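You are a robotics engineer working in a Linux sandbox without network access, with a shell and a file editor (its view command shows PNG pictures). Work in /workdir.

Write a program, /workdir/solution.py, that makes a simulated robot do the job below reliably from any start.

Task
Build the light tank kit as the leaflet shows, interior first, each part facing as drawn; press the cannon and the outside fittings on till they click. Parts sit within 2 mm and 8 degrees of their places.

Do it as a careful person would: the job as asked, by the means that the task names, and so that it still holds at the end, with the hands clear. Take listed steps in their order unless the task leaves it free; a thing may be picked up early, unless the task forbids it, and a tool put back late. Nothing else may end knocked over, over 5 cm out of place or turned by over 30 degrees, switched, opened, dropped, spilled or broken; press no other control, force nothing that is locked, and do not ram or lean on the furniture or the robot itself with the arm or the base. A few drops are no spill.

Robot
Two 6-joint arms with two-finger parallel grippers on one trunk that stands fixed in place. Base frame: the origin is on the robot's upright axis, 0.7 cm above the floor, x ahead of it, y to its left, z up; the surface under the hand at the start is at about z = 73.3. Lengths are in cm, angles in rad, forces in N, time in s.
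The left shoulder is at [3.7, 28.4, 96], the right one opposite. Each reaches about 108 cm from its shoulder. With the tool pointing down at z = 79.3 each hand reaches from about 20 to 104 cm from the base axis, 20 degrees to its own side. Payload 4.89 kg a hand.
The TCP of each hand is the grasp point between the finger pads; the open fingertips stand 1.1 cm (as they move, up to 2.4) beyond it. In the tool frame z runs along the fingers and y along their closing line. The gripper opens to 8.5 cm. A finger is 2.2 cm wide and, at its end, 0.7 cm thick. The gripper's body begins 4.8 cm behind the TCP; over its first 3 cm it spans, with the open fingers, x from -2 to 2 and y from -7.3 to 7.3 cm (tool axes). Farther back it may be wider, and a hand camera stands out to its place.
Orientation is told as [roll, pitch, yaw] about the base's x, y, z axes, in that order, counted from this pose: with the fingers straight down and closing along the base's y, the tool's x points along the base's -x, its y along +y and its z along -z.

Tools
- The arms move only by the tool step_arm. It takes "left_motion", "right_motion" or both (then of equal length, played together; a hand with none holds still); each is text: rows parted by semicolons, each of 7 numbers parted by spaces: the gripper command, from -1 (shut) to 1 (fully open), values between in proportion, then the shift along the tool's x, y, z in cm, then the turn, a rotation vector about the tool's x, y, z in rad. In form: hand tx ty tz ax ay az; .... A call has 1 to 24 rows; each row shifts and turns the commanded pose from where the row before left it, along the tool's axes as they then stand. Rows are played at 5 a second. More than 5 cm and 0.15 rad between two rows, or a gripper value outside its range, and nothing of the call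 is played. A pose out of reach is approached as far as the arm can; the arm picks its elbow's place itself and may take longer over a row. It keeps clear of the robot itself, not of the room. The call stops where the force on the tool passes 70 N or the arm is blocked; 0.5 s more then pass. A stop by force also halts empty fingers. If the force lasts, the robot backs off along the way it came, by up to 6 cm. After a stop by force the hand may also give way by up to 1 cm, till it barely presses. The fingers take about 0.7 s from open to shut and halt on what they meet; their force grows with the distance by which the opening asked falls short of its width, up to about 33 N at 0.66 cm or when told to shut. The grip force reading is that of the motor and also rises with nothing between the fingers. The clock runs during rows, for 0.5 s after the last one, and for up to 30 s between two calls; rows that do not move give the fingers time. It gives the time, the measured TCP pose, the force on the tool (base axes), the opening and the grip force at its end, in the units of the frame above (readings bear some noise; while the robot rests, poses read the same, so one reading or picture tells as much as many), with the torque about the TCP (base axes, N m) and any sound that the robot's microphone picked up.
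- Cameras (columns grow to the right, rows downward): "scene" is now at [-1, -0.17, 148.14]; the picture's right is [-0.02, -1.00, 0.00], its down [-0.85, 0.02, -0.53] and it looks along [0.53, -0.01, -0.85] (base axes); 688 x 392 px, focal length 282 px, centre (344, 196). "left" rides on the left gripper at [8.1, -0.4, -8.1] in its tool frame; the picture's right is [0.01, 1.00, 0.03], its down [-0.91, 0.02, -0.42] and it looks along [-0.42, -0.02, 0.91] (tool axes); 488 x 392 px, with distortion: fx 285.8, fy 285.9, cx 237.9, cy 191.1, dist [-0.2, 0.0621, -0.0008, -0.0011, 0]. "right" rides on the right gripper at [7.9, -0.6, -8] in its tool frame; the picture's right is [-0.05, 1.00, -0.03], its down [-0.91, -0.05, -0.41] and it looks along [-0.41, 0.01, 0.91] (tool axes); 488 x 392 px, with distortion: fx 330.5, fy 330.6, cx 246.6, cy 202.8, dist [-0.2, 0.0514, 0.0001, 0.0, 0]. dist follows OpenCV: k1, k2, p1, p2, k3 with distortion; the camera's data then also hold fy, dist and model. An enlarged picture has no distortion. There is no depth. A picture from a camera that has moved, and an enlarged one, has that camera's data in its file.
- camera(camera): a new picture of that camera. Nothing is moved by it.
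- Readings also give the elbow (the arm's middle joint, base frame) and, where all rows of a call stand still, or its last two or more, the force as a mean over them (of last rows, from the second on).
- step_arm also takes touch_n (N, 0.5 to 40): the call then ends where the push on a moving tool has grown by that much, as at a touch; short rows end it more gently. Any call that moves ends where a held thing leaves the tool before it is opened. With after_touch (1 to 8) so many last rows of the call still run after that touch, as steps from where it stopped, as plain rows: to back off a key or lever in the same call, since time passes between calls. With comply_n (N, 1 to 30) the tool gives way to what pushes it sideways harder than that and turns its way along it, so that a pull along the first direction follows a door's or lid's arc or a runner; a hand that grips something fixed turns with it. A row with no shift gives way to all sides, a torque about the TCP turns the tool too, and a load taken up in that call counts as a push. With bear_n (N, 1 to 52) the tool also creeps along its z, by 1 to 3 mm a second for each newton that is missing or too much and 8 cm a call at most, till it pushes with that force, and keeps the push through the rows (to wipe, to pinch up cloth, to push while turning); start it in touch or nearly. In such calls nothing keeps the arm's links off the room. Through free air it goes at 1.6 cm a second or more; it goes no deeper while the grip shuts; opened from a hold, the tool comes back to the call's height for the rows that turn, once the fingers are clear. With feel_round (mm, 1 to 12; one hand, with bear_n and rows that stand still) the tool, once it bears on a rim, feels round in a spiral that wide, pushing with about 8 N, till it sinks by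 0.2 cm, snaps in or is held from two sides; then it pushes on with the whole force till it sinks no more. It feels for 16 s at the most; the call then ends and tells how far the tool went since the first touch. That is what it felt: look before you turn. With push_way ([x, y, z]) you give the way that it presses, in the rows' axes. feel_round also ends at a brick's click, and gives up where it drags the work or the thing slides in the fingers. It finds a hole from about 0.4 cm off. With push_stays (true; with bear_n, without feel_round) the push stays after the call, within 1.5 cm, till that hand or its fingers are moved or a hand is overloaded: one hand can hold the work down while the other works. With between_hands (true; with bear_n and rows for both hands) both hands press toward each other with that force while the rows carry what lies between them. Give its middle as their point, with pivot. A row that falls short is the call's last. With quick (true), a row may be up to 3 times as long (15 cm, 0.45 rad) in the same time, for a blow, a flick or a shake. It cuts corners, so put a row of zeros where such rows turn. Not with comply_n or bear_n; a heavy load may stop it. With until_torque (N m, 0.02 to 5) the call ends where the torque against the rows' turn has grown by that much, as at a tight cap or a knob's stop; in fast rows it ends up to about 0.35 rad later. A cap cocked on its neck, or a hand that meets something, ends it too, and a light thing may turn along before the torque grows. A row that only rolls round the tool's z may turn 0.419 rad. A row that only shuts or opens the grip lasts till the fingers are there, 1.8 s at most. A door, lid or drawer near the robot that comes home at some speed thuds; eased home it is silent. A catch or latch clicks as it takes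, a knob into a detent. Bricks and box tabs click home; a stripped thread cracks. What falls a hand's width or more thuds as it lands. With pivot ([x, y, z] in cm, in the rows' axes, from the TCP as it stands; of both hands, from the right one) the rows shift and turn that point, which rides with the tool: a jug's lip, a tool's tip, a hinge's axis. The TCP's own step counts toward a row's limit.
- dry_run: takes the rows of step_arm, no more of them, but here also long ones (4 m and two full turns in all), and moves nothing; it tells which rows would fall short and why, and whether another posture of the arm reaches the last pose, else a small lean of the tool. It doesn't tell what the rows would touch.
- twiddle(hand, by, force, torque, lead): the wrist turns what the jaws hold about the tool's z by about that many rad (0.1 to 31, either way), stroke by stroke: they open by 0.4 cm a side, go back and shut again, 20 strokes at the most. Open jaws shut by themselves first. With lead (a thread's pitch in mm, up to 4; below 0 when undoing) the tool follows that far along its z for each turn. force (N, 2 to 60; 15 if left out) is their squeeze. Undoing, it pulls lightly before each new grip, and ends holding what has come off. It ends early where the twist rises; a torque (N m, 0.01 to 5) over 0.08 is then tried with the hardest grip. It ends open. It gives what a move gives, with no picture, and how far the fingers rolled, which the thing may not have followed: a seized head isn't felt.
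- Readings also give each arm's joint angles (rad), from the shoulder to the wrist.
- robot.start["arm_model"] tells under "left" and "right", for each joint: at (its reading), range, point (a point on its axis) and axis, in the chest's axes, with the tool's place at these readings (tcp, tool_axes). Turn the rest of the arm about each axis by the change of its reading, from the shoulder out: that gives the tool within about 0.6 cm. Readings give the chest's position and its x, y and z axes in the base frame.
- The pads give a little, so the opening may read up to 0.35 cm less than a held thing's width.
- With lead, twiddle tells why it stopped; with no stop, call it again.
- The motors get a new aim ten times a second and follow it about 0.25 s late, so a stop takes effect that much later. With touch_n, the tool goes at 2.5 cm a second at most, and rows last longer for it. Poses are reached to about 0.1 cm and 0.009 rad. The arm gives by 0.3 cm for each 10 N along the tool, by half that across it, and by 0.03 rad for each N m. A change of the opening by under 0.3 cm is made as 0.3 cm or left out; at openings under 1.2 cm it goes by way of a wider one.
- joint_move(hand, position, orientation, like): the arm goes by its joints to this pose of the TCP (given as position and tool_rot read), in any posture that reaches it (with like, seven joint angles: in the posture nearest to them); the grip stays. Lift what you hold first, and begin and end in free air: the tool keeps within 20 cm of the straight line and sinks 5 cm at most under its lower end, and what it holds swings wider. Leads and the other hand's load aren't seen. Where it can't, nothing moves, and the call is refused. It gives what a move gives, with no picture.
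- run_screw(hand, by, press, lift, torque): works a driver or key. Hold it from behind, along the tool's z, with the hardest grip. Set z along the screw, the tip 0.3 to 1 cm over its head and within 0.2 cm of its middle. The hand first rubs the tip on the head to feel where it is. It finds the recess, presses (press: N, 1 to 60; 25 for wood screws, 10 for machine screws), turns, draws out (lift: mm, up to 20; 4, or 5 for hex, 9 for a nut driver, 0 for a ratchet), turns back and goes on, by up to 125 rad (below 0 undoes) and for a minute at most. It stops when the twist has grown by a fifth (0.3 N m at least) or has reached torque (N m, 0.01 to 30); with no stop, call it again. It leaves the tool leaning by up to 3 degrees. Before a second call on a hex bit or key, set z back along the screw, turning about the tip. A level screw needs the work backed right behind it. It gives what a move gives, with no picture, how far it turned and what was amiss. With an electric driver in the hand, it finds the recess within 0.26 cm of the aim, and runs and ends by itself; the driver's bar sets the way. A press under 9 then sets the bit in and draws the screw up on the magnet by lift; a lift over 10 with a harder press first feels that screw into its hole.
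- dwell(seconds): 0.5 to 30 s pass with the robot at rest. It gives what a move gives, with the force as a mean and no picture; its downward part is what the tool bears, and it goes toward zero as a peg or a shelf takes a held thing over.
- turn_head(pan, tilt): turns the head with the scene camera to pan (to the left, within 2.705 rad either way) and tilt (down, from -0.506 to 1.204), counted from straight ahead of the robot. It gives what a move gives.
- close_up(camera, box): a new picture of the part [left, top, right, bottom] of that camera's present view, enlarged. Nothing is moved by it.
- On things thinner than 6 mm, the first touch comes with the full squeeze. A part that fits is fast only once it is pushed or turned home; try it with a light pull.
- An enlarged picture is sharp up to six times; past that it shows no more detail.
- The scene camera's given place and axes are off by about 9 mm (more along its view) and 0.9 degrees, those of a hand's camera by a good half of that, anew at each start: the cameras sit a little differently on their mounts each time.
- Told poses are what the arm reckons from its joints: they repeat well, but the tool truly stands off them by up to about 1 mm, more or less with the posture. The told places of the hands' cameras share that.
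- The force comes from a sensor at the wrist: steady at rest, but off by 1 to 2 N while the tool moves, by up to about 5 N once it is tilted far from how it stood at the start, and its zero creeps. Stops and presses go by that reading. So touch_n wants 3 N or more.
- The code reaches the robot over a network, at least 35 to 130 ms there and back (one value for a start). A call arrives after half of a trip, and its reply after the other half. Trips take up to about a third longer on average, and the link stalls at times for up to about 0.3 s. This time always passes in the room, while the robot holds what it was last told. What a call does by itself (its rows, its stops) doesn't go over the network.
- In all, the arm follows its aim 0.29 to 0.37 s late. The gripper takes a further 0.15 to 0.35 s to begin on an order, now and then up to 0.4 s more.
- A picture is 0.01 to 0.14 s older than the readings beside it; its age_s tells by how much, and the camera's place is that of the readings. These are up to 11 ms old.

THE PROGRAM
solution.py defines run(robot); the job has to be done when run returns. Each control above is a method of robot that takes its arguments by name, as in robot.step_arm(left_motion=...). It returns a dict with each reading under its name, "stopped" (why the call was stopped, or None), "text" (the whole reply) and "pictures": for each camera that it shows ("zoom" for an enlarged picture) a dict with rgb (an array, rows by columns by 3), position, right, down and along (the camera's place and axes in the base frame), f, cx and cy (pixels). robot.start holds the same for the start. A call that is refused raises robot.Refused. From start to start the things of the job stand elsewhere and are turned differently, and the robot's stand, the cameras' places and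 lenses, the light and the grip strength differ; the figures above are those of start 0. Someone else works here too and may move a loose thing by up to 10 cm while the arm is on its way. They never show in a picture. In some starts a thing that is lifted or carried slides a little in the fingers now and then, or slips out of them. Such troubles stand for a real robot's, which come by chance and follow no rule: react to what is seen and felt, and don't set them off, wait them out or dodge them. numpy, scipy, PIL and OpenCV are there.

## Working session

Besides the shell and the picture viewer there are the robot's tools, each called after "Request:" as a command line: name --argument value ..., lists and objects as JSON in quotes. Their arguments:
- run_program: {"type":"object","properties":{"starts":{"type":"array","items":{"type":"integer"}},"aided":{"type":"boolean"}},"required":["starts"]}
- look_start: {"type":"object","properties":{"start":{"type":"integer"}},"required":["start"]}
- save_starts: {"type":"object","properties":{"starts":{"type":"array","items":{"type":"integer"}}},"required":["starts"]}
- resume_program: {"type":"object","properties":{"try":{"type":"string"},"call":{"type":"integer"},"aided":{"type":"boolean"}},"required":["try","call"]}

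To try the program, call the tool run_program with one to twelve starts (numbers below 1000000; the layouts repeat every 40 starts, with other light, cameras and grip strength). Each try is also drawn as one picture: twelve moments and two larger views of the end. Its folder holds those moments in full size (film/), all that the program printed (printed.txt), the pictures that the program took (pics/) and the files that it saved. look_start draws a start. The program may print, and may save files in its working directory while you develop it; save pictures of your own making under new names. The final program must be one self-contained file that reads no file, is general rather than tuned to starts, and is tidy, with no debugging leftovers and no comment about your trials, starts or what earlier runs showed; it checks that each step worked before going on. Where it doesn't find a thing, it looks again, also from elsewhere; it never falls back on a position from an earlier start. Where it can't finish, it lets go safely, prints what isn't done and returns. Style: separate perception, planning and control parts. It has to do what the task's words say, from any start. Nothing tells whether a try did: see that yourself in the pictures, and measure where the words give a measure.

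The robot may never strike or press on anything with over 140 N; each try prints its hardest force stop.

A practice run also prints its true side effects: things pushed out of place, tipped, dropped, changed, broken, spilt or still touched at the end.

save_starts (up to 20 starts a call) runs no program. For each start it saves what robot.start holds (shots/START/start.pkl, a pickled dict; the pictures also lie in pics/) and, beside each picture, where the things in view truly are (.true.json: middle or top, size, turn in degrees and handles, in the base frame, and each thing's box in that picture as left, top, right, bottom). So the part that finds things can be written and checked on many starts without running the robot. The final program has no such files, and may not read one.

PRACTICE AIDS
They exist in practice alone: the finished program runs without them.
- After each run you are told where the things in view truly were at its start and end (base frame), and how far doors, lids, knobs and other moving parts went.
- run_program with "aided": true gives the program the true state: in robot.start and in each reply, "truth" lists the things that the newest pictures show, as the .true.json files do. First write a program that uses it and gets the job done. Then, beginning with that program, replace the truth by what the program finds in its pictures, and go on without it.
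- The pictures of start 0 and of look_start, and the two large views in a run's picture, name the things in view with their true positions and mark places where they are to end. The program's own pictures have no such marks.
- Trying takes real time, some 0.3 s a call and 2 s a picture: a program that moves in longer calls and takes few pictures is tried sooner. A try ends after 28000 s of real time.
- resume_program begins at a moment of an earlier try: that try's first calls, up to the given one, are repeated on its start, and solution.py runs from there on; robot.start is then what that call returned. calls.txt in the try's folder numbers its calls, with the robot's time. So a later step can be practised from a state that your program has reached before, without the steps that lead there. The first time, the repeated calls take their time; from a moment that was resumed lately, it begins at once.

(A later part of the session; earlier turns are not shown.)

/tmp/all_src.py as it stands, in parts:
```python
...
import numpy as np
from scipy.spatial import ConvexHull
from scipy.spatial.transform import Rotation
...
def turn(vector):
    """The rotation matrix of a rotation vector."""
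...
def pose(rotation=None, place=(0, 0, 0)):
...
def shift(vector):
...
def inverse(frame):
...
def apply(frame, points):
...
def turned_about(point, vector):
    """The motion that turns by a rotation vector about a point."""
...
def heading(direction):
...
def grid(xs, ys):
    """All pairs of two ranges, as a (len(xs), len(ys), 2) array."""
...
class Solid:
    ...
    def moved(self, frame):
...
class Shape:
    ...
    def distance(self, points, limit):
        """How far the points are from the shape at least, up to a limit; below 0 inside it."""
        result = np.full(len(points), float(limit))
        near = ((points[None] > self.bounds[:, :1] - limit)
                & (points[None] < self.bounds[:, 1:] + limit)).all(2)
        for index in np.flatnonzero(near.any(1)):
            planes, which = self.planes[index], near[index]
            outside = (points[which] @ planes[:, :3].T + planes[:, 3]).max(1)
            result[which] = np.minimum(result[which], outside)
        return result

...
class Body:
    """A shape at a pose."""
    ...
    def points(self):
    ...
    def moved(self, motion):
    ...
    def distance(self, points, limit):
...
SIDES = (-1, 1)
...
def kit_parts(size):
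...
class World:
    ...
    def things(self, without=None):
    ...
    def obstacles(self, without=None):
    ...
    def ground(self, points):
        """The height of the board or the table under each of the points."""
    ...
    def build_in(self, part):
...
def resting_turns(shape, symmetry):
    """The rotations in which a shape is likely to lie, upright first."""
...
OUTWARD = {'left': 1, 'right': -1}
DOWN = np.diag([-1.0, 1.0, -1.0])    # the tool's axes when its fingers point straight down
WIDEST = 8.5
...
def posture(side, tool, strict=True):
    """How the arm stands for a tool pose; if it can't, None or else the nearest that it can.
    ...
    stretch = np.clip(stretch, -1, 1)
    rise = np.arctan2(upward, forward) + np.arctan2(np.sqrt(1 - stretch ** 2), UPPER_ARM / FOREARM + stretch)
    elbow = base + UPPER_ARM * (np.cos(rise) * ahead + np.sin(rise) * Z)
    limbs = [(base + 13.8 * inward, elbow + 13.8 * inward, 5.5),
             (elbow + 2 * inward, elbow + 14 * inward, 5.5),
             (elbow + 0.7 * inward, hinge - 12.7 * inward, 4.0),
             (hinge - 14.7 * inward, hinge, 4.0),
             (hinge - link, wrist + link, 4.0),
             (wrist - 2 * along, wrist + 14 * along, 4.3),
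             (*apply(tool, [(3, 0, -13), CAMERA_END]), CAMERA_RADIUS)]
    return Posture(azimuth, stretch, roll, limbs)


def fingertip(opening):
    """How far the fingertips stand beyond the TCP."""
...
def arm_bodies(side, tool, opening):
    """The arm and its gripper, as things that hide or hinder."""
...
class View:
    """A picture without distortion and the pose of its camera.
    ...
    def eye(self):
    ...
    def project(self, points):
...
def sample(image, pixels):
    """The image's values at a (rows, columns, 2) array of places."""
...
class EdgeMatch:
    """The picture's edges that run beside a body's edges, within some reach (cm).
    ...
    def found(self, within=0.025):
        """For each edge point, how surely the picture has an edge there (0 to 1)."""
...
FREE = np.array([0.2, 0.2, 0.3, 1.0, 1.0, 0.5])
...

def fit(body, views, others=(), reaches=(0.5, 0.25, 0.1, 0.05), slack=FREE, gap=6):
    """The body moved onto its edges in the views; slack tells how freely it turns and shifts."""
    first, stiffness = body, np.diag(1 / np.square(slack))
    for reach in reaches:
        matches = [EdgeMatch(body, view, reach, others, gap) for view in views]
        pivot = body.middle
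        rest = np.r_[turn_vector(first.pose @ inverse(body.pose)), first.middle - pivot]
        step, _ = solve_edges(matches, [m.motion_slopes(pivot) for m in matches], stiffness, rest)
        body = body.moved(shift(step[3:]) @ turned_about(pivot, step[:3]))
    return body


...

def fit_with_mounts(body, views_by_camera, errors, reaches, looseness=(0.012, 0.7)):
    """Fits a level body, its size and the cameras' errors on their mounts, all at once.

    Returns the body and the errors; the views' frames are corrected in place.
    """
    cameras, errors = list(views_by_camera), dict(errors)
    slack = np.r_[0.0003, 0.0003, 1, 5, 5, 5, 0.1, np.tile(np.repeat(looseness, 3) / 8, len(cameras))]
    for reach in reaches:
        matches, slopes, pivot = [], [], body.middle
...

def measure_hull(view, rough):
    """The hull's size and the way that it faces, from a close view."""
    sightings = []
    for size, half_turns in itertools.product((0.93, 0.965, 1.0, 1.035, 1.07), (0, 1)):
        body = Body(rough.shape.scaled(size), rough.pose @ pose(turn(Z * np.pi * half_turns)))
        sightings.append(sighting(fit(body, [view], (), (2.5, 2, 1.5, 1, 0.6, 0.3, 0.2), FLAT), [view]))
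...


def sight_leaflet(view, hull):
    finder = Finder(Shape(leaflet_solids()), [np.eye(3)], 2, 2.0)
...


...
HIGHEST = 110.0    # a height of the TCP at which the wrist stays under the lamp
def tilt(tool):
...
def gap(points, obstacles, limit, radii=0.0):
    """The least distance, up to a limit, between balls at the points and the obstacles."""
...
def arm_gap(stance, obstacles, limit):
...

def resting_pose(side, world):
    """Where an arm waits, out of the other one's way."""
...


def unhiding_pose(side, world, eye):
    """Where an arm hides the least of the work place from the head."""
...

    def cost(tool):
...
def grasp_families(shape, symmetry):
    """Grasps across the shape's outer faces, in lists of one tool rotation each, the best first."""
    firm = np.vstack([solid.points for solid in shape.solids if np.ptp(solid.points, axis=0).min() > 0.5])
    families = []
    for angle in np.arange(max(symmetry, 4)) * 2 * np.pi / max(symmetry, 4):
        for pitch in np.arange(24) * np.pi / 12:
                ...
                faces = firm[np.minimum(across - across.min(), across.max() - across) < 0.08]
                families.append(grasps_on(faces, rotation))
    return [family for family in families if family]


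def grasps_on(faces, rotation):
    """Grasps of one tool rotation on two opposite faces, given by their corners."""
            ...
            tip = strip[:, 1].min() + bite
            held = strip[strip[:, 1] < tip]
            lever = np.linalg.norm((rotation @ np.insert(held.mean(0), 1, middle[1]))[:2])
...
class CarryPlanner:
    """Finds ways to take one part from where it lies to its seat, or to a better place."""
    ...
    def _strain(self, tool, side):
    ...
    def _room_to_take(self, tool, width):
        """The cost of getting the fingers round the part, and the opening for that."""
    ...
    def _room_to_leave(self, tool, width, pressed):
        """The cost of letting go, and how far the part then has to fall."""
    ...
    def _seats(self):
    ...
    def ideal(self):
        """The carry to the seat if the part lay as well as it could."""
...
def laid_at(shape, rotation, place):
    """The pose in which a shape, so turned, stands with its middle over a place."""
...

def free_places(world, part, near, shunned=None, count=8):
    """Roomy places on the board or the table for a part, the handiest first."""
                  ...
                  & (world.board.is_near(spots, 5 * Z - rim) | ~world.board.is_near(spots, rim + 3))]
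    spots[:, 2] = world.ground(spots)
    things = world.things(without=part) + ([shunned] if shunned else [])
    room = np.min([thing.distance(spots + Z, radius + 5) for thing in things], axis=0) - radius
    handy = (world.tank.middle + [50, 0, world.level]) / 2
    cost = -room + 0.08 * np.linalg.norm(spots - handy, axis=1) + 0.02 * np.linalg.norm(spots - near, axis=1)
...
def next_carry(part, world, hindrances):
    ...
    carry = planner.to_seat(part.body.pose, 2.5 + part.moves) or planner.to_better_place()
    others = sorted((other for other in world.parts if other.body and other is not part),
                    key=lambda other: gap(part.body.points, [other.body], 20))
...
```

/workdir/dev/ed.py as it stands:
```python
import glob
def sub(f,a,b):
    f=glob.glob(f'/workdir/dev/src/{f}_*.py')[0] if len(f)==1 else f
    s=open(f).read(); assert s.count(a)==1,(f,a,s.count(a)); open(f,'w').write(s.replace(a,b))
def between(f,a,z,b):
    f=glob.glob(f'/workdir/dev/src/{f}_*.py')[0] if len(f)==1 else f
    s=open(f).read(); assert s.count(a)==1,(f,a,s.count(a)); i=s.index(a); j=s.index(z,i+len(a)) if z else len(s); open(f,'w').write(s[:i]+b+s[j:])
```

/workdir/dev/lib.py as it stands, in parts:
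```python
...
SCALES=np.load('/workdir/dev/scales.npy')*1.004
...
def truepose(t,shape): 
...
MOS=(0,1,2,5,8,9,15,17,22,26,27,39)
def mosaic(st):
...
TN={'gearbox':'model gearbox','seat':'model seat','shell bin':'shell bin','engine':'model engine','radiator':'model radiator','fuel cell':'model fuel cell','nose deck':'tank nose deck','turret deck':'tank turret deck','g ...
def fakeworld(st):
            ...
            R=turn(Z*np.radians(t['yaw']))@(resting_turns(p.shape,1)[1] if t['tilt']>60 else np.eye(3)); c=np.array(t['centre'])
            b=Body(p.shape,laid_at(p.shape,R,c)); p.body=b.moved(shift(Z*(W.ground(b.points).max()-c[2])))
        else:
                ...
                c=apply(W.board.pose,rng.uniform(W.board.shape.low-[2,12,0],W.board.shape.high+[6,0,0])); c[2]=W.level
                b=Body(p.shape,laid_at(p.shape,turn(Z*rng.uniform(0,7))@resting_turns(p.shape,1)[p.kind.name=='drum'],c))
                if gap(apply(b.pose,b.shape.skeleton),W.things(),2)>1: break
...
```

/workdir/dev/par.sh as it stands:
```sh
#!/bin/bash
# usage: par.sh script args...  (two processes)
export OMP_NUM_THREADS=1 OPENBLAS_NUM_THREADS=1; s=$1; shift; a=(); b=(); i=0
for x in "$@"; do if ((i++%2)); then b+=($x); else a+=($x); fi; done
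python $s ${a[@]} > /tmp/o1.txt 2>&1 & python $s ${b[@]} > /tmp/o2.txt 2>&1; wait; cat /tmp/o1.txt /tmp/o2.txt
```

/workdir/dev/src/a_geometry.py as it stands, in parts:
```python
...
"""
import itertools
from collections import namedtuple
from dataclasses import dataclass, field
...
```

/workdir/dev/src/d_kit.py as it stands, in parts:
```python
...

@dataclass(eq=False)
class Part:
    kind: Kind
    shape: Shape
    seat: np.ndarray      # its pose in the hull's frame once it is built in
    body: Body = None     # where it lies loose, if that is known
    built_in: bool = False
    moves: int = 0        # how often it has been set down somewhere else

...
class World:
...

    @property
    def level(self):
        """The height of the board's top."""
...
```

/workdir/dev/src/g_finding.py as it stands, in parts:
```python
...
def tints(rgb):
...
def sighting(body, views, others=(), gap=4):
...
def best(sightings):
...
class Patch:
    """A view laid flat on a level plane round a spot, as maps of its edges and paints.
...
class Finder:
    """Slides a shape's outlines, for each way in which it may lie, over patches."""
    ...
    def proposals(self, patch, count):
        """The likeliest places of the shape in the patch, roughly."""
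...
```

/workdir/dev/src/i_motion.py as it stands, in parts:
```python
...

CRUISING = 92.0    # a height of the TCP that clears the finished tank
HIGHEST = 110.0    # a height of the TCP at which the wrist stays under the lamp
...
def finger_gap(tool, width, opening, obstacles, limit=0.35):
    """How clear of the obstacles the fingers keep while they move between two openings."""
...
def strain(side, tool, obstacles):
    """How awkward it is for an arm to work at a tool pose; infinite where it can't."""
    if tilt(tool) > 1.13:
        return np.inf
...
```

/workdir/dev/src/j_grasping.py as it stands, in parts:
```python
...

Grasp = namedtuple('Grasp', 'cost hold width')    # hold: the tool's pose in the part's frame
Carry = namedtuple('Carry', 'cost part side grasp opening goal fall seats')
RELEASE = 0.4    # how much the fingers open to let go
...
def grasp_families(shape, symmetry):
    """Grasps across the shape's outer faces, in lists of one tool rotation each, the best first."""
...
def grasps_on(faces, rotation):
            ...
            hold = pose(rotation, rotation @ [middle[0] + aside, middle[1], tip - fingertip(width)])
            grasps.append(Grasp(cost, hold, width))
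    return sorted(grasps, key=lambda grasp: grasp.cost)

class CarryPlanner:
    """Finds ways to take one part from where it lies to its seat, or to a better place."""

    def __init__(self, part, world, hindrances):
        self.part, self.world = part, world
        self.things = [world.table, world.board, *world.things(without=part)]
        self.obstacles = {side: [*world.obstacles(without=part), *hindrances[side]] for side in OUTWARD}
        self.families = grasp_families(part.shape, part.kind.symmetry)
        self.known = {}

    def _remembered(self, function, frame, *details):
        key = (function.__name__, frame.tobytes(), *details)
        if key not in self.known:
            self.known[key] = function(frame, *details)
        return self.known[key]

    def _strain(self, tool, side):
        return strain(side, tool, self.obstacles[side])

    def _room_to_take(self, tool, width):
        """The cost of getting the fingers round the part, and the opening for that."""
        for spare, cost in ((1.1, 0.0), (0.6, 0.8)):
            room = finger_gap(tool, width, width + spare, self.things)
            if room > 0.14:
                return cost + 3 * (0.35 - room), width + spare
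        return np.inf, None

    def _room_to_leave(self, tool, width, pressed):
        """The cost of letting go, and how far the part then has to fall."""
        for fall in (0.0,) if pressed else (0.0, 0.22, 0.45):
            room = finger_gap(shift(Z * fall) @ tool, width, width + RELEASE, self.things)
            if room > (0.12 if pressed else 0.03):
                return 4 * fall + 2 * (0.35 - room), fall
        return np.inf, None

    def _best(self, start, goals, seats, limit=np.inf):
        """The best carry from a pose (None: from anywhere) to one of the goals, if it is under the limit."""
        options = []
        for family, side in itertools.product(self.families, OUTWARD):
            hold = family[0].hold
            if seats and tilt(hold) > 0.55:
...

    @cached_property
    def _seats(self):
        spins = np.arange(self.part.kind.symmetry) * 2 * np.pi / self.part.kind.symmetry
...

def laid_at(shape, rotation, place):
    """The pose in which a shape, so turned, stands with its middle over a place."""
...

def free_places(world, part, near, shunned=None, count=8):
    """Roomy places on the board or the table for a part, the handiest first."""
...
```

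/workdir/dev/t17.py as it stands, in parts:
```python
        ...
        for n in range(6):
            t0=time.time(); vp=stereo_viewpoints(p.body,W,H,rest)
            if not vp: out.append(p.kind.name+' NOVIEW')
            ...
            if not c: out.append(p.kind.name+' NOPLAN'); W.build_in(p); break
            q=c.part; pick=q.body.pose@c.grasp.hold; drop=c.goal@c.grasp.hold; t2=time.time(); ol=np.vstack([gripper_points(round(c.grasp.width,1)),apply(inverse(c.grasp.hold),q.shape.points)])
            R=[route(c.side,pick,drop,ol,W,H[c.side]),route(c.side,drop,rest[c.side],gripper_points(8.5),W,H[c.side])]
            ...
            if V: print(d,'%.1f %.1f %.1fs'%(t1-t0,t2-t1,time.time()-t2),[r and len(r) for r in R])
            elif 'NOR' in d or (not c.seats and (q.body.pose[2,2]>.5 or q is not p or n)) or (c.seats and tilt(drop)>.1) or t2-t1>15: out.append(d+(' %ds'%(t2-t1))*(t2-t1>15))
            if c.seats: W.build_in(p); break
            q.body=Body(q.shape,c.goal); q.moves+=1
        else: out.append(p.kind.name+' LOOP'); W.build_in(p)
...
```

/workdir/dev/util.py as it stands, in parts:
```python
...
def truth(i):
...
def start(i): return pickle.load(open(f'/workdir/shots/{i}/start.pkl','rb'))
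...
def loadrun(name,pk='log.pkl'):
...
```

```bash
cat /tmp/o1.txt /tmp/o2.txt; pkill -f t17.py
```

```text
1 89s gearbox l c3.2 t15/15 Y z2.31 f0.00 o1.1; cannon r c3.3 t15/15 Y z0.62 f0.00 o1.1; searchli l c8.6 t25/59 X z0.77 f0.22 o1.1 MOVE; cupola l c4.7 t15/15 Y z0.53 f0.00 o1.1; hatch l c2.5 t0/0 Y z0.32 f0.00 o1.1 MOVE; crate r c1.1 t0/0 Y z0.42 f0.00 o1.1 MOVE; crate l c0.9 t0/0 Y z0.42 f0.00 o1.1 MOVE; crate l c0.9 t0/0 Y z0.42 f0.00 o1.1 MOVE; crate l c0.9 t0/0 Y z0.42 f0.00 o1.1 MOVE; crate l c0.9 t0/0 Y z0.42 f0.00 o1.1 MOVE; crate l c0.9 t0/0 Y z0.42 f0.00 o1.1 MOVE; crate LOOP; crate l c6.9 t30/30 X z0.90 f0.00 o1.1; drum l c4.3 t58/30 X z1.22 f0.00 o1.1 MOVE
39 52s engine r c3.2 t15/15 Y z2.22 f0.00 o1.1; radiator r c3.2 t15/15 Y z2.28 f0.00 o1.1; nose dec r c1.5 t15/15 X z0.70 f0.00 o1.1 MOVE; grille d l c7.4 t15/15 X z1.56 f0.45 o1.1; searchli r c6.5 t45/45 X z0.97 f0.00 o1.1 MOVE; cupola r c4.9 t15/15 X z0.62 f0.00 o1.1; crate r c0.9 t0/0 Y z0.36 f0.00 o1.1 MOVE; crate l c4.0 t15/15 X z0.68 f0.00 o1.1; crate r c2.7 t29/29 Y z1.00 f0.00 o1.1 MOVE; crate r c6.2 t30/30 X z0.96 f0.00 o1.1
3 53s turret d r c0.9 t0/0 X z0.58 f0.00 o1.1 MOVE; cupola l c4.2 t15/15 Y z0.67 f0.00 o1.1; crate r c3.4 t14/14 X z0.70 f0.00 o1.1; crate r c5.6 t30/30 X z1.04 f0.00 o1.1
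5 65s turret r c2.8 t15/15 Y z1.00 f0.00 o1.1; cupola r c4.2 t15/15 Y z0.57 f0.00 o1.1; hatch l c3.1 t15/15 Y z0.62 f0.00 o1.1 MOVE; crate r c3.5 t15/14 X z0.63 f0.00 o1.1; crate l c5.8 t30/30 X z0.97 f0.00 o1.1; drum l c3.9 t28/59 X z1.62 f0.00 o1.1 MOVE
7 55s grille d l c7.1 t14/15 X z1.55 f0.45 o1.1; cupola l c4.7 t14/15 Y z0.62 f0.00 o1.1; crate r c3.7 t14/15 X z0.62 f0.00 o1.1; crate r c6.2 t30/30 X z0.95 f0.00 o1.1; drum r c4.2 t58/30 X z1.12 f0.00 o1.1 MOVE
9 90s shell bi r c3.4 t15/15 Y z1.66 f0.00 o1.1; nose dec r c1.0 t0/0 X z0.60 f0.00 o1.1 MOVE; turret d r c1.9 t15/15 X z0.63 f0.00 o1.1 MOVE; searchli r c1.8 t0/0 Y z0.37 f0.00 o1.1 MOVE; cupola l c4.2 t15/15 Y z0.68 f0.00 o1.1; crate r c3.7 t15/15 X z0.67 f0.00 o1.1; crate r c0.9 t0/0 Y z0.57 f0.00 o1.1 MOVE; crate l c0.9 t0/0 X z0.57 f0.00 o1.1 MOVE; crate l c0.9 t0/0 X z0.57 f0.00 o1.1 MOVE; crate l c0.9 t0/0 X z0.57 f0.00 o1.1 MOVE; crate l c0.9 t0/0 X z0.57 f0.00 o1.1 MOVE; crate l c0.9 t0/0 X z0.57 f0.00 o1.1 MOVE; crate LOOP; drum l c1.0 t1/1 X z1.70 f0.00 o1.1 MOVE; drum l c1.0 t1/1 X z1.70 f0.00 o1.1 MOVE; drum l c1.0 t1/1 X z1.70 f0.00 o1.1 MOVE; drum l c1.0 t1/1 X z1.70 f0.00 o1.1 MOVE; drum l c1.0 t1/1 X z1.70 f0.00 o1.1 MOVE; drum LOOP; drum l c1.1 t1/1 X z1.70 f0.00 o1.1 MOVE; drum l c1.0 t1/1 X z1.70 f0.00 o1.1 MOVE; drum l c1.0 t1/1 X z1.70 f0.00 o1.1 MOVE; drum l c1.0 t1/1 X z1.70 f0.00 o1.1 MOVE; drum l c1.0 t1/1 X z1.70 f0.00 o1.1 MOVE; drum LOOP
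11 72s cupola l c4.1 t15/15 X z0.65 f0.00 o1.1; hatch l c3.0 t15/15 Y z0.57 f0.00 o1.1 MOVE; crate l c3.2 t15/15 X z0.67 f0.00 o1.1; crate l c5.8 t30/29 X z1.02 f0.00 o1.1; drum r c0.8 t1/1 X z1.66 f0.00 o1.1 MOVE; drum r c0.8 t1/1 X z1.66 f0.00 o1.1 MOVE; drum r c0.8 t1/1 X z1.66 f0.00 o1.1 MOVE; drum r c0.8 t1/1 X z1.66 f0.00 o1.1 MOVE; drum r c0.8 t1/1 X z1.66 f0.00 o1.1 MOVE; drum LOOP
27 57s shell bi l c2.8 t29/29 Y z1.12 f0.00 o1.1 MOVE; engine r c1.3 t15/15 X z0.63 f0.00 o1.1 MOVE; nose dec r c3.0 t30/30 X z0.87 f0.00 o1.1 MOVE; turret d r c1.0 t0/0 X z0.44 f0.00 o1.1 MOVE; searchli l c1.9 t4/4 X z0.39 f0.00 o1.1 MOVE; searchli r c9.0 t25/59 X z0.77 f0.22 o1.1 MOVE; cupola l c4.7 t15/15 Y z0.53 f0.00 o1.1; crate r c1.6 t15/15 X z0.66 f0.00 o1.1 MOVE; crate l c3.7 t14/14 X z0.70 f0.00 o1.1; crate l c1.4 t0/0 Y z0.42 f0.00 o1.1 MOVE; crate r c6.1 t30/30 X z0.94 f0.00 o1.1; drum NOPLAN
2 64s fuel cel l c4.0 t30/59 X z1.86 f0.00 o1.1 MOVE; turret d r c1.6 t15/15 X z0.79 f0.00 o1.1 MOVE; cupola l c4.5 t15/15 Y z0.55 f0.00 o1.1; hatch l c2.7 t0/0 Y z0.35 f0.00 o1.1 15s; crate r c3.8 t14/14 X z0.79 f0.00 o1.1; crate l c1.6 t0/0 Y z0.46 f0.00 o1.1 MOVE; crate r c5.8 t30/30 X z0.94 f0.00 o1.1; drum r c0.9 t1/1 X z1.59 f0.00 o1.1 MOVE; drum r c0.9 t1/1 X z1.59 f0.00 o1.1 MOVE; drum r c0.9 t1/1 X z1.59 f0.00 o1.1 MOVE; drum r c0.9 t1/1 X z1.59 f0.00 o1.1 MOVE; drum r c0.9 t1/1 X z1.59 f0.00 o1.1 MOVE; drum LOOP
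4 69s nose dec r c1.3 t15/15 X z0.84 f0.00 o1.1 MOVE; cupola l c4.3 t15/15 X z0.58 f0.00 o1.1; hatch l c2.2 t0/0 X z0.37 f0.00 o1.1 15s; crate r c1.2 t15/15 Y z0.81 f0.00 o1.1 MOVE; crate l c3.3 t15/15 X z0.79 f0.00 o1.1; crate r c1.8 t15/14 Y z0.80 f0.00 o1.1 MOVE; crate r c6.1 t29/29 X z0.99 f0.00 o1.1; drum l c0.8 t1/1 X z1.63 f0.00 o1.1 MOVE; drum l c0.8 t1/1 X z1.63 f0.00 o1.1 MOVE; drum l c0.8 t1/1 X z1.63 f0.00 o1.1 MOVE; drum l c0.8 t1/1 X z1.63 f0.00 o1.1 MOVE; drum l c0.8 t1/1 X z1.63 f0.00 o1.1 MOVE; drum LOOP; drum l c0.8 t1/1 X z1.63 f0.00 o1.1 MOVE; drum l c0.8 t1/1 X z1.63 f0.00 o1.1 MOVE; drum l c0.8 t1/1 X z1.63 f0.00 o1.1 MOVE; drum l c0.8 t1/1 X z1.63 f0.00 o1.1 MOVE; drum l c0.8 t1/1 X z1.63 f0.00 o1.1 MOVE; drum LOOP
6 55s turret d r c1.0 t15/15 X z0.76 f0.00 o1.1 MOVE; cupola l c4.8 t14/14 Y z0.53 f0.00 o1.1; crate r c3.5 t14/14 X z0.71 f0.00 o1.1; crate l c6.0 t29/29 X z0.91 f0.00 o1.1
8 51s engine r c2.9 t14/14 Y z2.32 f0.00 o1.1; grille d r c0.8 t0/0 X z0.59 f0.00 o1.1 MOVE; searchli r c7.9 t55/30 X z0.18 f0.45 o1.1 MOVE; cupola r c4.0 t15/15 Y z0.67 f0.00 o1.1; crate r c3.6 t14/14 X z0.70 f0.00 o1.1; crate r c1.2 t0/0 Y z0.55 f0.00 o1.1 MOVE; crate r c5.6 t30/30 X z1.04 f0.00 o1.1; drum r c4.1 t58/30 X z1.24 f0.00 o1.1 MOVE
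10 55s exhaust  l c0.7 t0/0 X z0.57 f0.00 o1.1 MOVE; grille d r c3.3 t0/0 X z0.57 f0.00 o1.1 MOVE; turret r c2.8 t14/15 Y z1.12 f0.00 o1.1; cupola l c4.1 t15/15 Y z0.66 f0.00 o1.1; crate r c3.6 t14/15 X z0.69 f0.00 o1.1; crate r c5.7 t30/30 X z1.03 f0.00 o1.1
12 51s nose dec r c2.4 t30/30 X z0.96 f0.00 o1.1 MOVE; cupola l c4.1 t15/15 X z0.57 f0.00 o1.1; crate l c3.3 t15/15 X z0.76 f0.00 o1.1; crate l c6.0 t29/29 X z0.79 f0.00 o1.1
14 91s shell bi r c3.4 t15/15 Y z1.30 f0.00 o1.1; turret d r c0.8 t0/0 X z0.48 f0.00 o1.1 MOVE; searchli r c7.9 t55/30 X z0.17 f0.45 o1.1 MOVE; cupola l c4.6 t15/15 Y z0.55 f0.00 o1.1; crate l c1.2 t0/0 Y z0.46 f0.00 o1.1 MOVE; crate l c0.9 t0/0 Y z0.46 f0.00 o1.1 MOVE; crate l c0.9 t0/0 Y z0.46 f0.00 o1.1 MOVE; crate l c0.9 t0/0 Y z0.46 f0.00 o1.1 MOVE; crate l c0.9 t0/0 Y z0.46 f0.00 o1.1 MOVE; crate l c0.9 t0/0 Y z0.46 f0.00 o1.1 MOVE; crate LOOP; crate r c1.9 t15/15 X z0.67 f0.00 o1.1 MOVE; crate r c5.8 t30/30 X z0.94 f0.00 o1.1; drum r c1.0 t1/1 X z1.59 f0.00 o1.1 MOVE; drum r c1.0 t1/1 X z1.59 f0.00 o1.1 MOVE; drum r c1.0 t1/1 X z1.59 f0.00 o1.1 MOVE; drum r c1.0 t1/1 X z1.59 f0.00 o1.1 MOVE; drum r c1.0 t1/1 X z1.59 f0.00 o1.1 MOVE; drum LOOP
```

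```bash
cd /workdir/dev; cat > t18.py <<'E'
from lib import *
W=fakeworld(11); rest={k:resting_pose(k,W) for k in OUTWARD}; other={'left':'right','right':'left'}
H={k:arm_bodies(other[k],rest[other[k]],8.5) for k in OUTWARD}
for p in W.parts:
    if p.kind.name in('crate','drum'):
        P=CarryPlanner(p,W,H); print(p.kind.name,P.ideal and P.ideal.cost, p.body.pose[2,:3])
        for f in P.families:
            if tilt(f[0].hold)<.01:
                g=P._seats[0]; print(f[0].hold[:3,1],[round(P._strain(g@f[0].hold,k),2) for k in OUTWARD],[round(arm_gap(posture('left',g@f[0].hold,False),[o],3),1) for o in (W.tank,W.leaflet)],min(x.cost+P._room_to_leave(g@x.hold,x.width,True)[0] for x in f))
    W.build_in(p)
E
python t18.py | sed 's/np.float64//g'
```

```text
crate 2.929276882211257 [0. 0. 1.]
[0. 1. 0.] [inf, inf] [(-2.0), 3] inf
[-1.  0.  0.] [inf, inf] [(-2.0), 3] 0.6514973087191103
[-0. -1.  0.] [inf, inf] [(-2.0), 3] inf
[ 1. -0.  0.] [inf, inf] [(-2.0), 3] 0.6654161241234589
crate 5.0664430464110035 [0. 0. 1.]
[0. 1. 0.] [inf, inf] [(-2.0), 3] inf
[-1.  0.  0.] [inf, inf] [(-2.0), 3] 0.6654161241234874
[-0. -1.  0.] [inf, inf] [(-2.0), 3] inf
[ 1. -0.  0.] [inf, inf] [(-2.0), 3] 0.6514973087191387
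drum 0.6139320188975882 [ 0.    -1.     0.031]
[0. 1. 0.] [(0.26), (0.17)] [3, 3] inf
[-1.  0.  0.] [inf, (0.25)] [3, 3] 0.4482412684197066
[-0. -1.  0.] [(0.48), (0.5)] [(2.2), 3] inf
[ 1. -0.  0.] [(0.18), (0.17)] [3, 3] 0.44391896392643126
drum 0.6532619000214066 [ 0.    -1.     0.031]
[0. 1. 0.] [(0.34), (0.22)] [3, 3] inf
[-1.  0.  0.] [inf, (0.3)] [3, 3] 0.4439189639264268
[-0. -1.  0.] [(0.56), (0.53)] [(2.2), 3] inf
[ 1. -0.  0.] [(0.26), (0.21)] [3, 3] 0.4482412684197066
```

```bash
cd /workdir/dev; python - <<'E'
from ed import *
sub('a','''        near = ((points[None] > self.bounds[:, :1] - limit)
                & (points[None] < self.bounds[:, 1:] + limit)).all(2)
        for index in np.flatnonzero(near.any(1)):
            planes, which = self.planes[index], near[index]
            outside = (points[which] @ planes[:, :3].T + planes[:, 3]).max(1)
            result[which] = np.minimum(result[which], outside)
''','''        near = (points.max(0) > self.bounds[:, 0] - limit) & (points.min(0) < self.bounds[:, 1] + limit)
        for index in np.flatnonzero(near.all(1)):
            from_box = np.linalg.norm(points - np.clip(points, *self.bounds[index]), axis=1)
            planes, which = self.planes[index], from_box < limit
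            outside = (points[which] @ planes[:, :3].T + planes[:, 3]).max(1)
            outside = np.where(outside > 0, np.maximum(outside, from_box[which]), outside)
            result[which] = np.minimum(result[which], outside)
''')
sub('e',"wrist + 14 * along","wrist + 12.5 * along")
sub('j',"families.append(grasps_on(faces, rotation))","families.append(grasps_on(faces, rotation, (firm @ rotation[:, 2]).max()))")
sub('j',"def grasps_on(faces, rotation):","def grasps_on(faces, rotation, deepest):")
sub('j',"< 0.55:","< 0.35:")
sub('j',"""            held = strip[strip""","""            if tip > deepest:
                break
            held = strip[strip""")
E
cat > t18.py <<'E'
from lib import *
W=fakeworld(11); rest={k:resting_pose(k,W) for k in OUTWARD}; other={'left':'right','right':'left'}
H={k:arm_bodies(other[k],rest[other[k]],8.5) for k in OUTWARD}
for p in W.parts:
    if p.kind.name in('drum',):
        P=CarryPlanner(p,W,H); pl=free_places(W,p,p.body.middle)[0]
        for f in P.families:
            if tilt(f[0].hold)<1.13 and tilt(p.body.pose@f[0].hold)<1.13:
                g=laid_at(p.shape,np.eye(3),pl); print(f[0].hold[:3,2],[round(P._strain(p.body.pose@f[0].hold,k),2) for k in OUTWARD],[round(P._strain(g@f[0].hold,k),2) for k in OUTWARD],min(x.cost+P._room_to_leave(g@x.hold,x.width,False)[0]+P._room_to_take(p.body.pose@x.hold,x.width)[0] for x in f), (p.body.pose@f[0].hold)[2,3]-W.level)
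        break
    W.build_in(p)
E
python t18.py | sed 's/np.float64//g'
```

```text
[ 0.     0.866 -0.5  ] [inf, inf] [inf, inf] 2.092097974007973 1.0439915989846043
[ 0.     0.707 -0.707] [inf, inf] [inf, inf] 1.006085476916955 0.8657519468701764
[ 0.     0.5   -0.866] [inf, inf] [(1.31), (1.18)] 1.242994743160948 0.6294102978655047
[ 0.     0.5   -0.866] [inf, inf] [(0.75), (0.75)] 1.2467379686550186 0.6294102978655047
[ 0.     0.707 -0.707] [inf, inf] [(1.46), (1.42)] 1.0091418077345053 0.8657519468701622
[ 0.     0.866 -0.5  ] [inf, inf] [inf, inf] 2.094259126254598 1.0439915989846043
```

```bash
cd /workdir/dev; python - <<'E'
from ed import *
between('j','class CarryPlanner','def laid_at','''class CarryPlanner:
    """Finds ways to take one part from where it lies to its seat, or to a better place.

    A start of None stands for a part that lies as well as it could.
    """

    def __init__(self, part, world, hindrances):
        self.part, self.world = part, world
        self.things = [world.table, world.board, *world.things(without=part)]
        self.obstacles = {side: [*world.obstacles(without=part), *hindrances[side]] for side in OUTWARD}
        self.families = grasp_families(part.shape, part.kind.symmetry)
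        self.strain, self.taking = lru_cache(None)(self._strain), lru_cache(None)(self._taking)

    def _strain(self, side, body, grasp):
        return strain(side, body.pose @ grasp.hold, self.obstacles[side]) if body else 0.0

    def _taking(self, start, grasp):
        """The cost of getting the fingers round the part, and the opening for that."""
        if not start:
            return 0.0, None
        for spare, cost in ((1.1, 0.0), (0.6, 0.8)) if tip_height(start, grasp) > 0.1 else ():
            room = finger_gap(start.pose @ grasp.hold, grasp.width, grasp.width + spare, self.things)
            if room > 0.14:
                return cost + 3 * (0.35 - room), grasp.width + spare
        return np.inf, None

    def _leaving(self, goal, grasp, pressed):
        """The cost of letting go, and how far the part then has to fall."""
        for fall in (0.0,) if pressed else (0.0, 0.22, 0.45):
            if tip_height(goal, grasp) + fall > 0:
                tool = shift(Z * fall) @ goal.pose @ grasp.hold
                room = finger_gap(tool, grasp.width, grasp.width + RELEASE, self.things)
                if room > (0.12 if pressed else 0.03):
                    return 4 * fall + 2 * (0.35 - room), fall
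        return np.inf, None

    def _options(self, start, goals, seats):
        """Ways to carry as (cost without the grasp's, side, grasps, goal), the most promising first."""
        queue = []
        for family, side, goal in itertools.product(self.families, OUTWARD, goals):
            tilts = [tilt(body.pose @ family[0].hold) for body in (goal, start) if body]
            if max(tilts) < STEEPEST and not (seats and tilts[0] > 0.55):
                skew = 6 * seats * tilts[0]
                queue.append((family[0].cost + skew + 2 * np.dot(tilts, tilts), len(queue), skew, side, family, goal))
        heapq.heapify(queue)
        while queue:
            bound, number, skew, side, family, goal = heapq.heappop(queue)
            if skew is None:
                yield bound - family[0].cost, side, family, goal
            else:
                strains = self.strain(side, start, family[0])
                strains += self.strain(side, goal, family[0]) if strains < np.inf else 0
                heapq.heappush(queue, (family[0].cost + skew + strains, number, None, side, family, goal))

    def _best(self, start, goals, seats, limit=np.inf):
        """The best carry from a start to one of the goals, if it costs less than the limit."""
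        carry = None
        for strains, side, family, goal in self._options(start, goals, seats):
            limit -= 0.04 * bool(carry)
            if strains + family[0].cost >= limit:
                break
            for grasp in itertools.takewhile(lambda grasp: strains + grasp.cost < limit, family):
                taking, opening = self.taking(start, grasp)
                if strains + grasp.cost + taking < limit:
                    leaving, fall = self._leaving(goal, grasp, seats and self.part.kind.clicks)
                    if strains + grasp.cost + taking + leaving < limit:
                        limit = strains + grasp.cost + taking + leaving
                        carry = Carry(limit, self.part, side, grasp, opening, goal, fall, seats)
        return carry

    @cached_property
    def _seats(self):
        spins = np.arange(self.part.kind.symmetry) * 2 * np.pi / self.part.kind.symmetry
        return [Body(self.part.shape, self.world.tank.pose @ self.part.seat @ pose(turn(Z * spin))) for spin in spins]

    @cached_property
    def ideal(self):
        return self._best(None, self._seats, True)

    def to_seat(self, start, allowance=2.5):
        """A carry to the seat that costs at most an allowance more than the ideal one."""
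        return self.ideal and self._best(start, self._seats, True, self.ideal.cost + allowance)

    def to_better_place(self, shunned=None):
        """A carry that stands the part where it can be taken to its seat, or a step toward that."""
        body = self.part.body
        places = free_places(self.world, self.part, body.middle, shunned)
        rests = sorted(resting_turns(body.shape, 1), key=lambda rest: -2 * rest[2, 2] - rest[2] @ body.pose[2, :3])
        upright = [goal for place in places[:3] for goal in laid_at(body.shape, rests[0], place)]

        def to_upright(start):
            return self._best(start, upright, False)

        for rest, onward in [(rests[0], self.to_seat)] + [(rest, to_upright) for rest in rests]:
            for place in places:
                goals = laid_at(body.shape, rest, place)
                while carry := self._best(body, goals, False):
                    if onward(carry.goal):
                        return carry
                    goals.remove(carry.goal)
        return None


def tip_height(body, grasp):
    """How far the fingertips stay over the lowest point of the body that they hold."""
    tips = [(side * 1.1, 0, fingertip(grasp.width)) for side in SIDES]
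    return apply(body.pose @ grasp.hold, tips)[:, 2].min() - body.points[:, 2].min()


''')
between('j','def laid_at','def free_places','''def laid_at(shape, rest, place):
    """The shape, resting in a given way, at a place and in each of eight headings."""
    foot = np.r_[(rest @ shape.middle)[:2], (shape.points @ rest[2]).min()]
    return [Body(shape, pose(turn(Z * k * np.pi / 4), place) @ pose(rest, -foot)) for k in range(8)]


''')
sub('j',"Grasp = namedtuple('Grasp', 'cost hold width')    # hold: the tool's pose in the part's frame\n",'''@dataclass(eq=False)
class Grasp:
    hold: np.ndarray    # the tool's pose in the part's frame
    width: float
    cost: float = 0.0


''')
sub('j',"Grasp(cost, hold, width)","Grasp(hold, width, cost)")
sub('a',"import itertools\n","import heapq\nimport itertools\n")
sub('a',"    @property\n    def points(self)","    @cached_property\n    def points(self)")
sub('i',"tilt(tool) > 1.13","tilt(tool) > STEEPEST")
sub('i',"CRUISING = 92.0 ","STEEPEST = 1.13    # how far the tool may lean\nCRUISING = 92.0 ")
sub('t17.py',"drop=c.goal@","drop=c.goal.pose@")
sub('t17.py',"q.body=Body(q.shape,c.goal)","q.body=c.goal")
s=open('lib.py').read()
s=s.replace("b=Body(p.shape,laid_at(p.shape,R,c))","b=laid_at(p.shape,R,c)[0]").replace("b=Body(p.shape,laid_at(p.shape,turn(Z*rng.uniform(0,7))@resting_turns(p.shape,1)[p.kind.name=='drum'],c))","b=laid_at(p.shape,turn(Z*rng.uniform(0,7))@resting_turns(p.shape,1)[p.kind.name=='drum'],c)[0]")
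open('lib.py','w').write(s)
sub('t17.py',"(not c.seats and (q.body.pose[2,2]>.5 or q is not p or n)) or (c.seats and tilt(drop)>.1)","(not c.seats and (q is not p or n)) or (c.seats and tilt(drop)>.1 and c.cost>4)")
E
timeout 570 ./par.sh t17.py 1 27 39 2 3 4 5 6 7 8 9 10 11 12 13 14 >/dev/null; pkill -f t17.py; cat /tmp/o1.txt /tmp/o2.txt
```

```text
Traceback (most recent call last):
  File "/workdir/dev/t17.py", line 16, in <module>
    t1=time.time(); c=next_carry(p,W,H)
                      ~~~~~~~~~~^^^^^^^
  File "/tmp/all_src.py", line 1498, in next_carry
    carry = planner.to_seat(part.body.pose, 2.5 + part.moves) or planner.to_better_place()
            ~~~~~~~~~~~~~~~^^^^^^^^^^^^^^^^^^^^^^^^^^^^^^^^^^
  File "/tmp/all_src.py", line 1441, in to_seat
    return self.ideal and self._best(start, self._seats, True, self.ideal.cost + allowance)
                          ~~~~~~~~~~^^^^^^^^^^^^^^^^^^^^^^^^^^^^^^^^^^^^^^^^^^^^^^^^^^^^^^^
  File "/tmp/all_src.py", line 1417, in _best
    for strains, side, family, goal in self._options(start, goals, seats):
                                       ~~~~~~~~~~~~~^^^^^^^^^^^^^^^^^^^^^
  File "/tmp/all_src.py", line 1400, in _options
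    tilts = [tilt(body.pose @ family[0].hold) for body in (goal, start) if body]
                                                                           ^^^^
ValueError: The truth value of an array with more than one element is ambiguous. Use a.any() or a.all()
Traceback (most recent call last):
  File "/workdir/dev/t17.py", line 16, in <module>
    t1=time.time(); c=next_carry(p,W,H)
                      ~~~~~~~~~~^^^^^^^
  File "/tmp/all_src.py", line 1498, in next_carry
    carry = planner.to_seat(part.body.pose, 2.5 + part.moves) or planner.to_better_place()
            ~~~~~~~~~~~~~~~^^^^^^^^^^^^^^^^^^^^^^^^^^^^^^^^^^
  File "/tmp/all_src.py", line 1441, in to_seat
    return self.ideal and self._best(start, self._seats, True, self.ideal.cost + allowance)
                          ~~~~~~~~~~^^^^^^^^^^^^^^^^^^^^^^^^^^^^^^^^^^^^^^^^^^^^^^^^^^^^^^^
  File "/tmp/all_src.py", line 1417, in _best
    for strains, side, family, goal in self._options(start, goals, seats):
                                       ~~~~~~~~~~~~~^^^^^^^^^^^^^^^^^^^^^
  File "/tmp/all_src.py", line 1400, in _options
    tilts = [tilt(body.pose @ family[0].hold) for body in (goal, start) if body]
                                                                           ^^^^
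ValueError: The truth value of an array with more than one element is ambiguous. Use a.any() or a.all()
```

```bash
cd /workdir/dev; python - <<'E'
from ed import *
sub('j',"planner.to_seat(part.body.pose,","planner.to_seat(part.body,")
E
timeout 570 ./par.sh t17.py 1 27 39 2 3 4 5 6 7 8 9 10 11 12 13 14 15 16 17 18 19 20 21 22 >/dev/null; pkill -f t17.py; cat /tmp/o1.txt /tmp/o2.txt
```

```text
1 31s searchli l c8.5 t25/59 X z0.77 f0.22 o1.1 MOVE; drum l c4.0 t43/45 X z1.42 f0.00 o1.1 MOVE
39 36s grille d l c7.4 t15/15 X z1.56 f0.45 o1.1
3 30s 
5 35s drum l c3.9 t58/30 X z1.14 f0.00 o1.1 MOVE
7 43s grille d l c7.1 t15/15 X z1.55 f0.45 o1.1; drum r c4.1 t28/59 X z1.52 f0.00 o1.1 MOVE
9 32s drum l c4.7 t28/59 X z1.36 f0.00 o1.1 MOVE; drum l c4.4 t28/59 X z1.36 f0.00 o1.1 MOVE
11 32s drum l c3.7 t43/45 X z1.47 f0.00 o1.1 MOVE
13 32s drum r c4.2 t28/59 X z1.33 f0.00 o1.1 MOVE
15 31s drum l c5.0 t28/59 X z1.34 f0.00 o1.1 MOVE
17 37s searchli r c9.1 t40/45 X z0.38 f0.45 o1.1 MOVE
19 33s 
21 37s drum r c4.5 t28/59 X z1.27 f0.00 o1.1 MOVE
27 33s searchli l c8.3 t25/59 X z0.77 f0.22 o1.1 MOVE; drum NOPLAN
2 37s fuel cel l c3.7 t44/45 X z2.01 f0.00 o1.1 MOVE; drum r c5.3 t28/59 X z1.40 f0.00 o1.1 MOVE
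4 37s drum r c4.0 t58/30 X z1.17 f0.00 o1.1 MOVE; drum r c4.0 t28/59 X z1.64 f0.00 o1.1 MOVE
6 40s 
8 31s drum r c3.7 t43/45 X z1.50 f0.00 o1.1 MOVE
10 39s 
12 32s 
14 33s drum l c4.5 t28/59 X z1.32 f0.00 o1.1 MOVE
16 34s hatch l c4.6 t14/14 Y z0.58 f0.00 o1.1
18 42s drum r c5.4 t43/45 X z1.24 f0.00 o0.6 MOVE
20 38s searchli r c8.3 t25/59 X z0.77 f0.22 o1.1 MOVE
22 56s grille d l c7.2 t14/14 X z1.55 f0.45 o1.1; cupola l c3.1 t14/14 Y z0.55 f0.00 o1.1 MOVE; cupola l c2.2 t0/0 Y z0.32 f0.00 o1.1 MOVE; cupola l c2.2 t0/0 Y z0.32 f0.00 o1.1 MOVE; cupola l c2.2 t0/0 Y z0.32 f0.00 o1.1 MOVE; cupola l c2.2 t0/0 Y z0.32 f0.00 o1.1 MOVE; cupola l c2.2 t0/0 Y z0.32 f0.00 o1.1 MOVE; searchlight LOOP; drum l c4.2 t28/59 X z1.52 f0.00 o1.1 MOVE
```

```bash
cd /workdir/dev; python - <<'E'
from ed import *
sub('j',"(0.0, 0.22, 0.45)","(0.0, 0.22, 0.45, 0.56)")
between('j',"    others = sorted((other","    return carry\n",'''    distances = {other: gap(part.body.points, [other.body], 10) for other in world.parts
                 if other.body and other is not part}
    for other in sorted(distances, key=distances.get):
        if not carry and distances[other] < 10:
            carry = CarryPlanner(other, world, hindrances).to_better_place(away_from=part.body.middle)
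''')
sub('j',"def to_better_place(self, shunned=None):","def to_better_place(self, away_from=None):")
sub('j',"body.middle, shunned)","body.middle, away_from)")
sub('j',"near, shunned=None, count=8)","near, away_from=None, count=8)")
sub('j',"""    spots[:, 2] = world.ground(spots)
    things = world.things(without=part) + ([shunned] if shunned else [])
    room = np.min([thing.distance(spots + Z, radius + 5) for thing in things], axis=0) - radius
""","""    if away_from is not None:
        spots = spots[np.linalg.norm(spots - away_from, axis=1) > radius + 13]
    spots[:, 2] = world.ground(spots)
    room = np.min([thing.distance(spots + Z, radius + 5) for thing in world.things(without=part)], axis=0) - radius
""")
E
cat > t18.py <<'E'
from lib import *
for st,n in ((22,'searchlight'),(27,'drum')):
  W=fakeworld(st); rest={k:resting_pose(k,W) for k in OUTWARD}; other={'left':'right','right':'left'}
  H={k:arm_bodies(other[k],rest[other[k]],8.5) for k in OUTWARD}
  for p in W.parts:
    if p.kind.name==n:
        P=CarryPlanner(p,W,H); print(truth(st).get(TN[n]),p.body.middle,apply(inverse(W.board.pose),p.body.middle),W.board.shape.low)
        print([(round(np.degrees(tilt(p.body.pose@f[0].hold))),k,round(P.strain(k,p.body,f[0]),1),round(min(P.taking(p.body,x)[0] for x in f),1)) for f in P.families for k in OUTWARD if P.strain(k,p.body,f[0])<99])
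    W.build_in(p)
E
python t18.py | sed 's/np.float64//g'
```

```text
{'name': 'model searchlight', 'centre': [24.2, -41.3, 74.1], 'size': [2.0, 1.3, 1.9], 'yaw': 130.0, 'tilt': 86, 'foot_top_z': [73.4, 74.8]} [ 24.2   -41.3    74.041] [-18.75  -34.9    -0.247] [-16.5  -35.5   -0.87]
[(34, 'right', (1.5), inf), (34, 'right', (1.0), inf), (49, 'right', (1.5), inf), (64, 'right', (3.1), inf)]
None [45.29  32.62  76.087] [-15.215  29.719   0.813] [-24.5  -38.    -0.87]
[(32, 'right', (1.1), 0.0), (17, 'left', (0.4), 0.0), (17, 'right', (0.6), 0.0), (2, 'left', (0.2), 0.0), (2, 'right', (0.4), 0.0), (13, 'left', (0.5), 0.0), (13, 'right', (1.0), 0.0), (28, 'left', (1.4), 0.0), (28, 'left', (1.3), 0.0), (13, 'left', (0.4), 0.0), (13, 'right', (0.9), 0.0), (2, 'left', (0.1), 0.0), (2, 'right', (0.4), 0.0), (17, 'left', (0.3), 0.0), (17, 'right', (0.6), 0.0), (32, 'left', (0.7), 0.0), (32, 'right', (1.0), 0.0), (47, 'left', (1.5), 0.0), (62, 'left', (3.0), 0.0)]
None [115.293 -11.529  75.217] [ 10.848 -48.832  -0.057] [-24.5  -38.    -0.87]
[]
```

```bash
cd /workdir/dev; python - <<'E'
from ed import *
between('f','def fit_with_mounts',None,'''def calibrate(sights):
    """The pose and size of a level body, and each camera's error on its mount.

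    Sights are (camera, view, the body of nominal size as fitted to that view alone), the best first.
    """
    cameras = sorted({camera for camera, _, _ in sights})
    matches = [EdgeMatch(body, view, 0.06) for _, view, body in sights]
    weights = [m.found() * m.plain / m.scale * 100 / np.linalg.norm(m.found() * m.plain) for m in matches]

    def unpack(values):
        errors = {camera: pose(turn(e[:3]), e[3:]) for camera, e in zip(cameras, values[5:].reshape(-1, 6))}
        return pose(turn(Z * values[3]), values[:3]), values[4], errors

    def misfit(values):
        frame, size, errors = unpack(values)
        terms = [(values[5:].reshape(-1, 2, 3) / [[0.012], [0.7]]).ravel()]
        for (camera, view, body), match, weight in zip(sights, matches, weights):
            view.frame = view.told @ errors[camera]
            pixels = view.project(apply(frame, size * apply(inverse(body.pose), match.points)))
            terms.append(weight * ((pixels - match.pixels) * match.normals).sum(1))
        return np.concatenate(terms)

    first = sights[0][2].pose
    return unpack(least_squares(misfit, np.r_[first[:3, 3], heading(first[:3, 0]), 1, np.zeros(6 * len(cameras))]).x)


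''')
sub('a',"from scipy.spatial import ConvexHull","from scipy.optimize import least_squares\nfrom scipy.spatial import ConvexHull")
sub('f','''slack=FREE, gap=6):
    """The body moved onto its edges in the views; slack tells how freely it turns and shifts."""
    first, stiffness = body, np.diag(1 / np.square(slack))
''','''slack=FREE, gap=6, axes=np.eye(3)):
    """The body moved onto its edges in the views; slack tells how freely it turns and shifts on the axes."""
    axes = np.kron(np.eye(2), axes)
    first, stiffness = body, axes @ np.diag(1 / np.square(slack)) @ axes.T
''')
between('h','def measure_hull','def sight_leaflet','''def sight_tank(view, tank, extent, slack, others=()):
    """The tank as a close view shows it, within some extent of where it was thought to be."""
    finder = Finder(tank.shape, [np.eye(3)], 1, 0.8)
    rough = [seen.body for seen in finder.proposals(Patch(view, tank.middle, (extent, extent), finder.step), 2)]
    rough += [body.moved(turned_about(body.pose[:3, 3], Z * np.pi)) for body in rough]
    return best(sighting(fit(body, [view], others, (1.5, 1.2, 0.9, 0.6, 0.3, 0.15, 0.08), slack), [view], others)
                for body in rough)


''')
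s=open('src/g_finding.py').read()
s+='''def rivet_contrast(body, kind, size, views):
    """How plainly the views show rivets where a deck has them if it faces as the body does."""
    rivets = (grid(np.linspace(*kind.rivets, 5), (-4.42, 4.42)).reshape(-1, 1, 2) @ [X, Y] + 1.82 * Z) * size
    around = grid(np.linspace(-0.2, 0.2, 9), np.linspace(-0.08, 0.08, 3)).reshape(-1, 2) @ [X, Y]
    total = 0.0
    for view in views:
        shades = tints(sample(view.tones, view.project(apply(body.pose, rivets + around))))[..., 2].reshape(-1, 9, 3)
        slopes = np.linspace(shades[:, 0], shades[:, -1], 9, axis=1)
        total += np.square(np.median(shades - slopes, axis=0)).mean()
    return np.sqrt(total)


'''
open('src/g_finding.py','w').write(s)
between('i','def resting_pose','def unhiding_pose','''def resting_pose(side, world, away_from):
    """Where an arm waits while the other one works at a place and at the tank."""
    places = ((30, 40), (28, 33), (28, 26), (60, 46), (60, 36), (32, 20))
    return max((pose(DOWN, (x, OUTWARD[side] * y, HIGHEST - 2)) for x, y in places), key=lambda tool: min(
        arm_gap(posture(side, tool), world.obstacles(), 4), np.linalg.norm((tool[:3, 3] - away_from)[:2]) / 4))


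''')
between('j','''    families = []
    for angle''','''    return [family''','''    spins = [turn(Z * angle) for angle in np.linspace(0, 2 * np.pi, max(symmetry, 4), endpoint=False)]
    families = []
    for spin, pitch in itertools.product(spins + [turn(X * side * np.pi / 2) for side in SIDES], range(24)):
        rotation = spin @ DOWN @ turn(Y * pitch * np.pi / 12)
        across = firm @ rotation[:, 1]
        low, high = firm[across < across.min() + 0.08], firm[across > across.max() - 0.08]
        if np.ptp(across) < WIDEST - 1.2 and np.linalg.norm((high.mean(0) - low.mean(0)) @ rotation[:, ::2]) < 0.8:
            families.append(grasps_on(np.vstack([low, high]), rotation, (firm @ rotation[:, 2]).max()))
''')
sub('j',"np.ptp(solid.points, axis=0).min() > 0.5]","np.ptp(solid.points, axis=0).min() > 0.545]")
sub('t17.py',"resting_pose(k,W)","resting_pose(k,W,W.tank.middle)")
sub('t17.py',"            t0=time.time(); vp=","            rest={k:resting_pose(k,W,p.body.middle) for k in OUTWARD}; H={k:arm_bodies(other[k],rest[other[k]],8.5) for k in OUTWARD}\n            t0=time.time(); vp=")
E
cat > t19.py <<'E'
from lib import *
ERR=pickle.load(open('scene_err.pkl','rb'))
for st in MOS:
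    big,w,_=mosaic(st); T=loadrun(f'008_start{st}')['truth']; v=View(big,ERR[st])
    for p in kit_parts(SCALES[st]):
        if not p.kind.rivets: continue
        t=[t for t in T if t['name']==TN[p.kind.name]][0]; b=fit(Body(p.shape,truepose(t,p.shape)),[v],reaches=(1.2,.8,.5,.3,.1))
        print(st,p.kind.name[0],'%.1f/%.1f'%tuple(1000*rivet_contrast(Body(b.shape,b.pose@pose(turn(Z*a))),p.kind,SCALES[st],[v]) for a in (0,np.pi)),end='; ')
print(SCALES.min(),SCALES.max())
E
python t19.py; python t17.py 22 1
```

```text
0 t 45.4/1.8; 0 g 63.3/1.9; 1 t 37.8/2.3; 1 g 46.3/4.5; 2 t 27.0/1.5; 2 g 36.0/3.2; 5 t 45.7/2.6; 5 g 48.9/4.4; 8 t 40.2/4.4; 8 g 25.9/3.4; 9 t 11.0/2.5; 9 g 6.2/4.2; 15 t 34.4/4.6; 15 g 2.8/2.7; 17 t 35.1/3.0; 17 g 36.8/1.3; 22 t 42.1/2.4; 22 g 41.4/4.8; 26 t 21.1/2.4; 26 g 56.2/4.0; 27 t 13.3/5.6; 27 g 31.2/3.4; 39 t 25.1/6.9; 39 g 26.7/1.9; 0.9248746769832025 1.083206292672116
22 46s searchli r c9.4 t25/59 X z0.42 f0.56 o1.1 MOVE; drum l c4.2 t28/59 X z1.52 f0.00 o1.1 MOVE
1 36s searchli l c8.1 t55/30 X z0.10 f0.56 o1.1 MOVE; drum l c4.0 t43/45 X z1.42 f0.00 o1.1 MOVE
```

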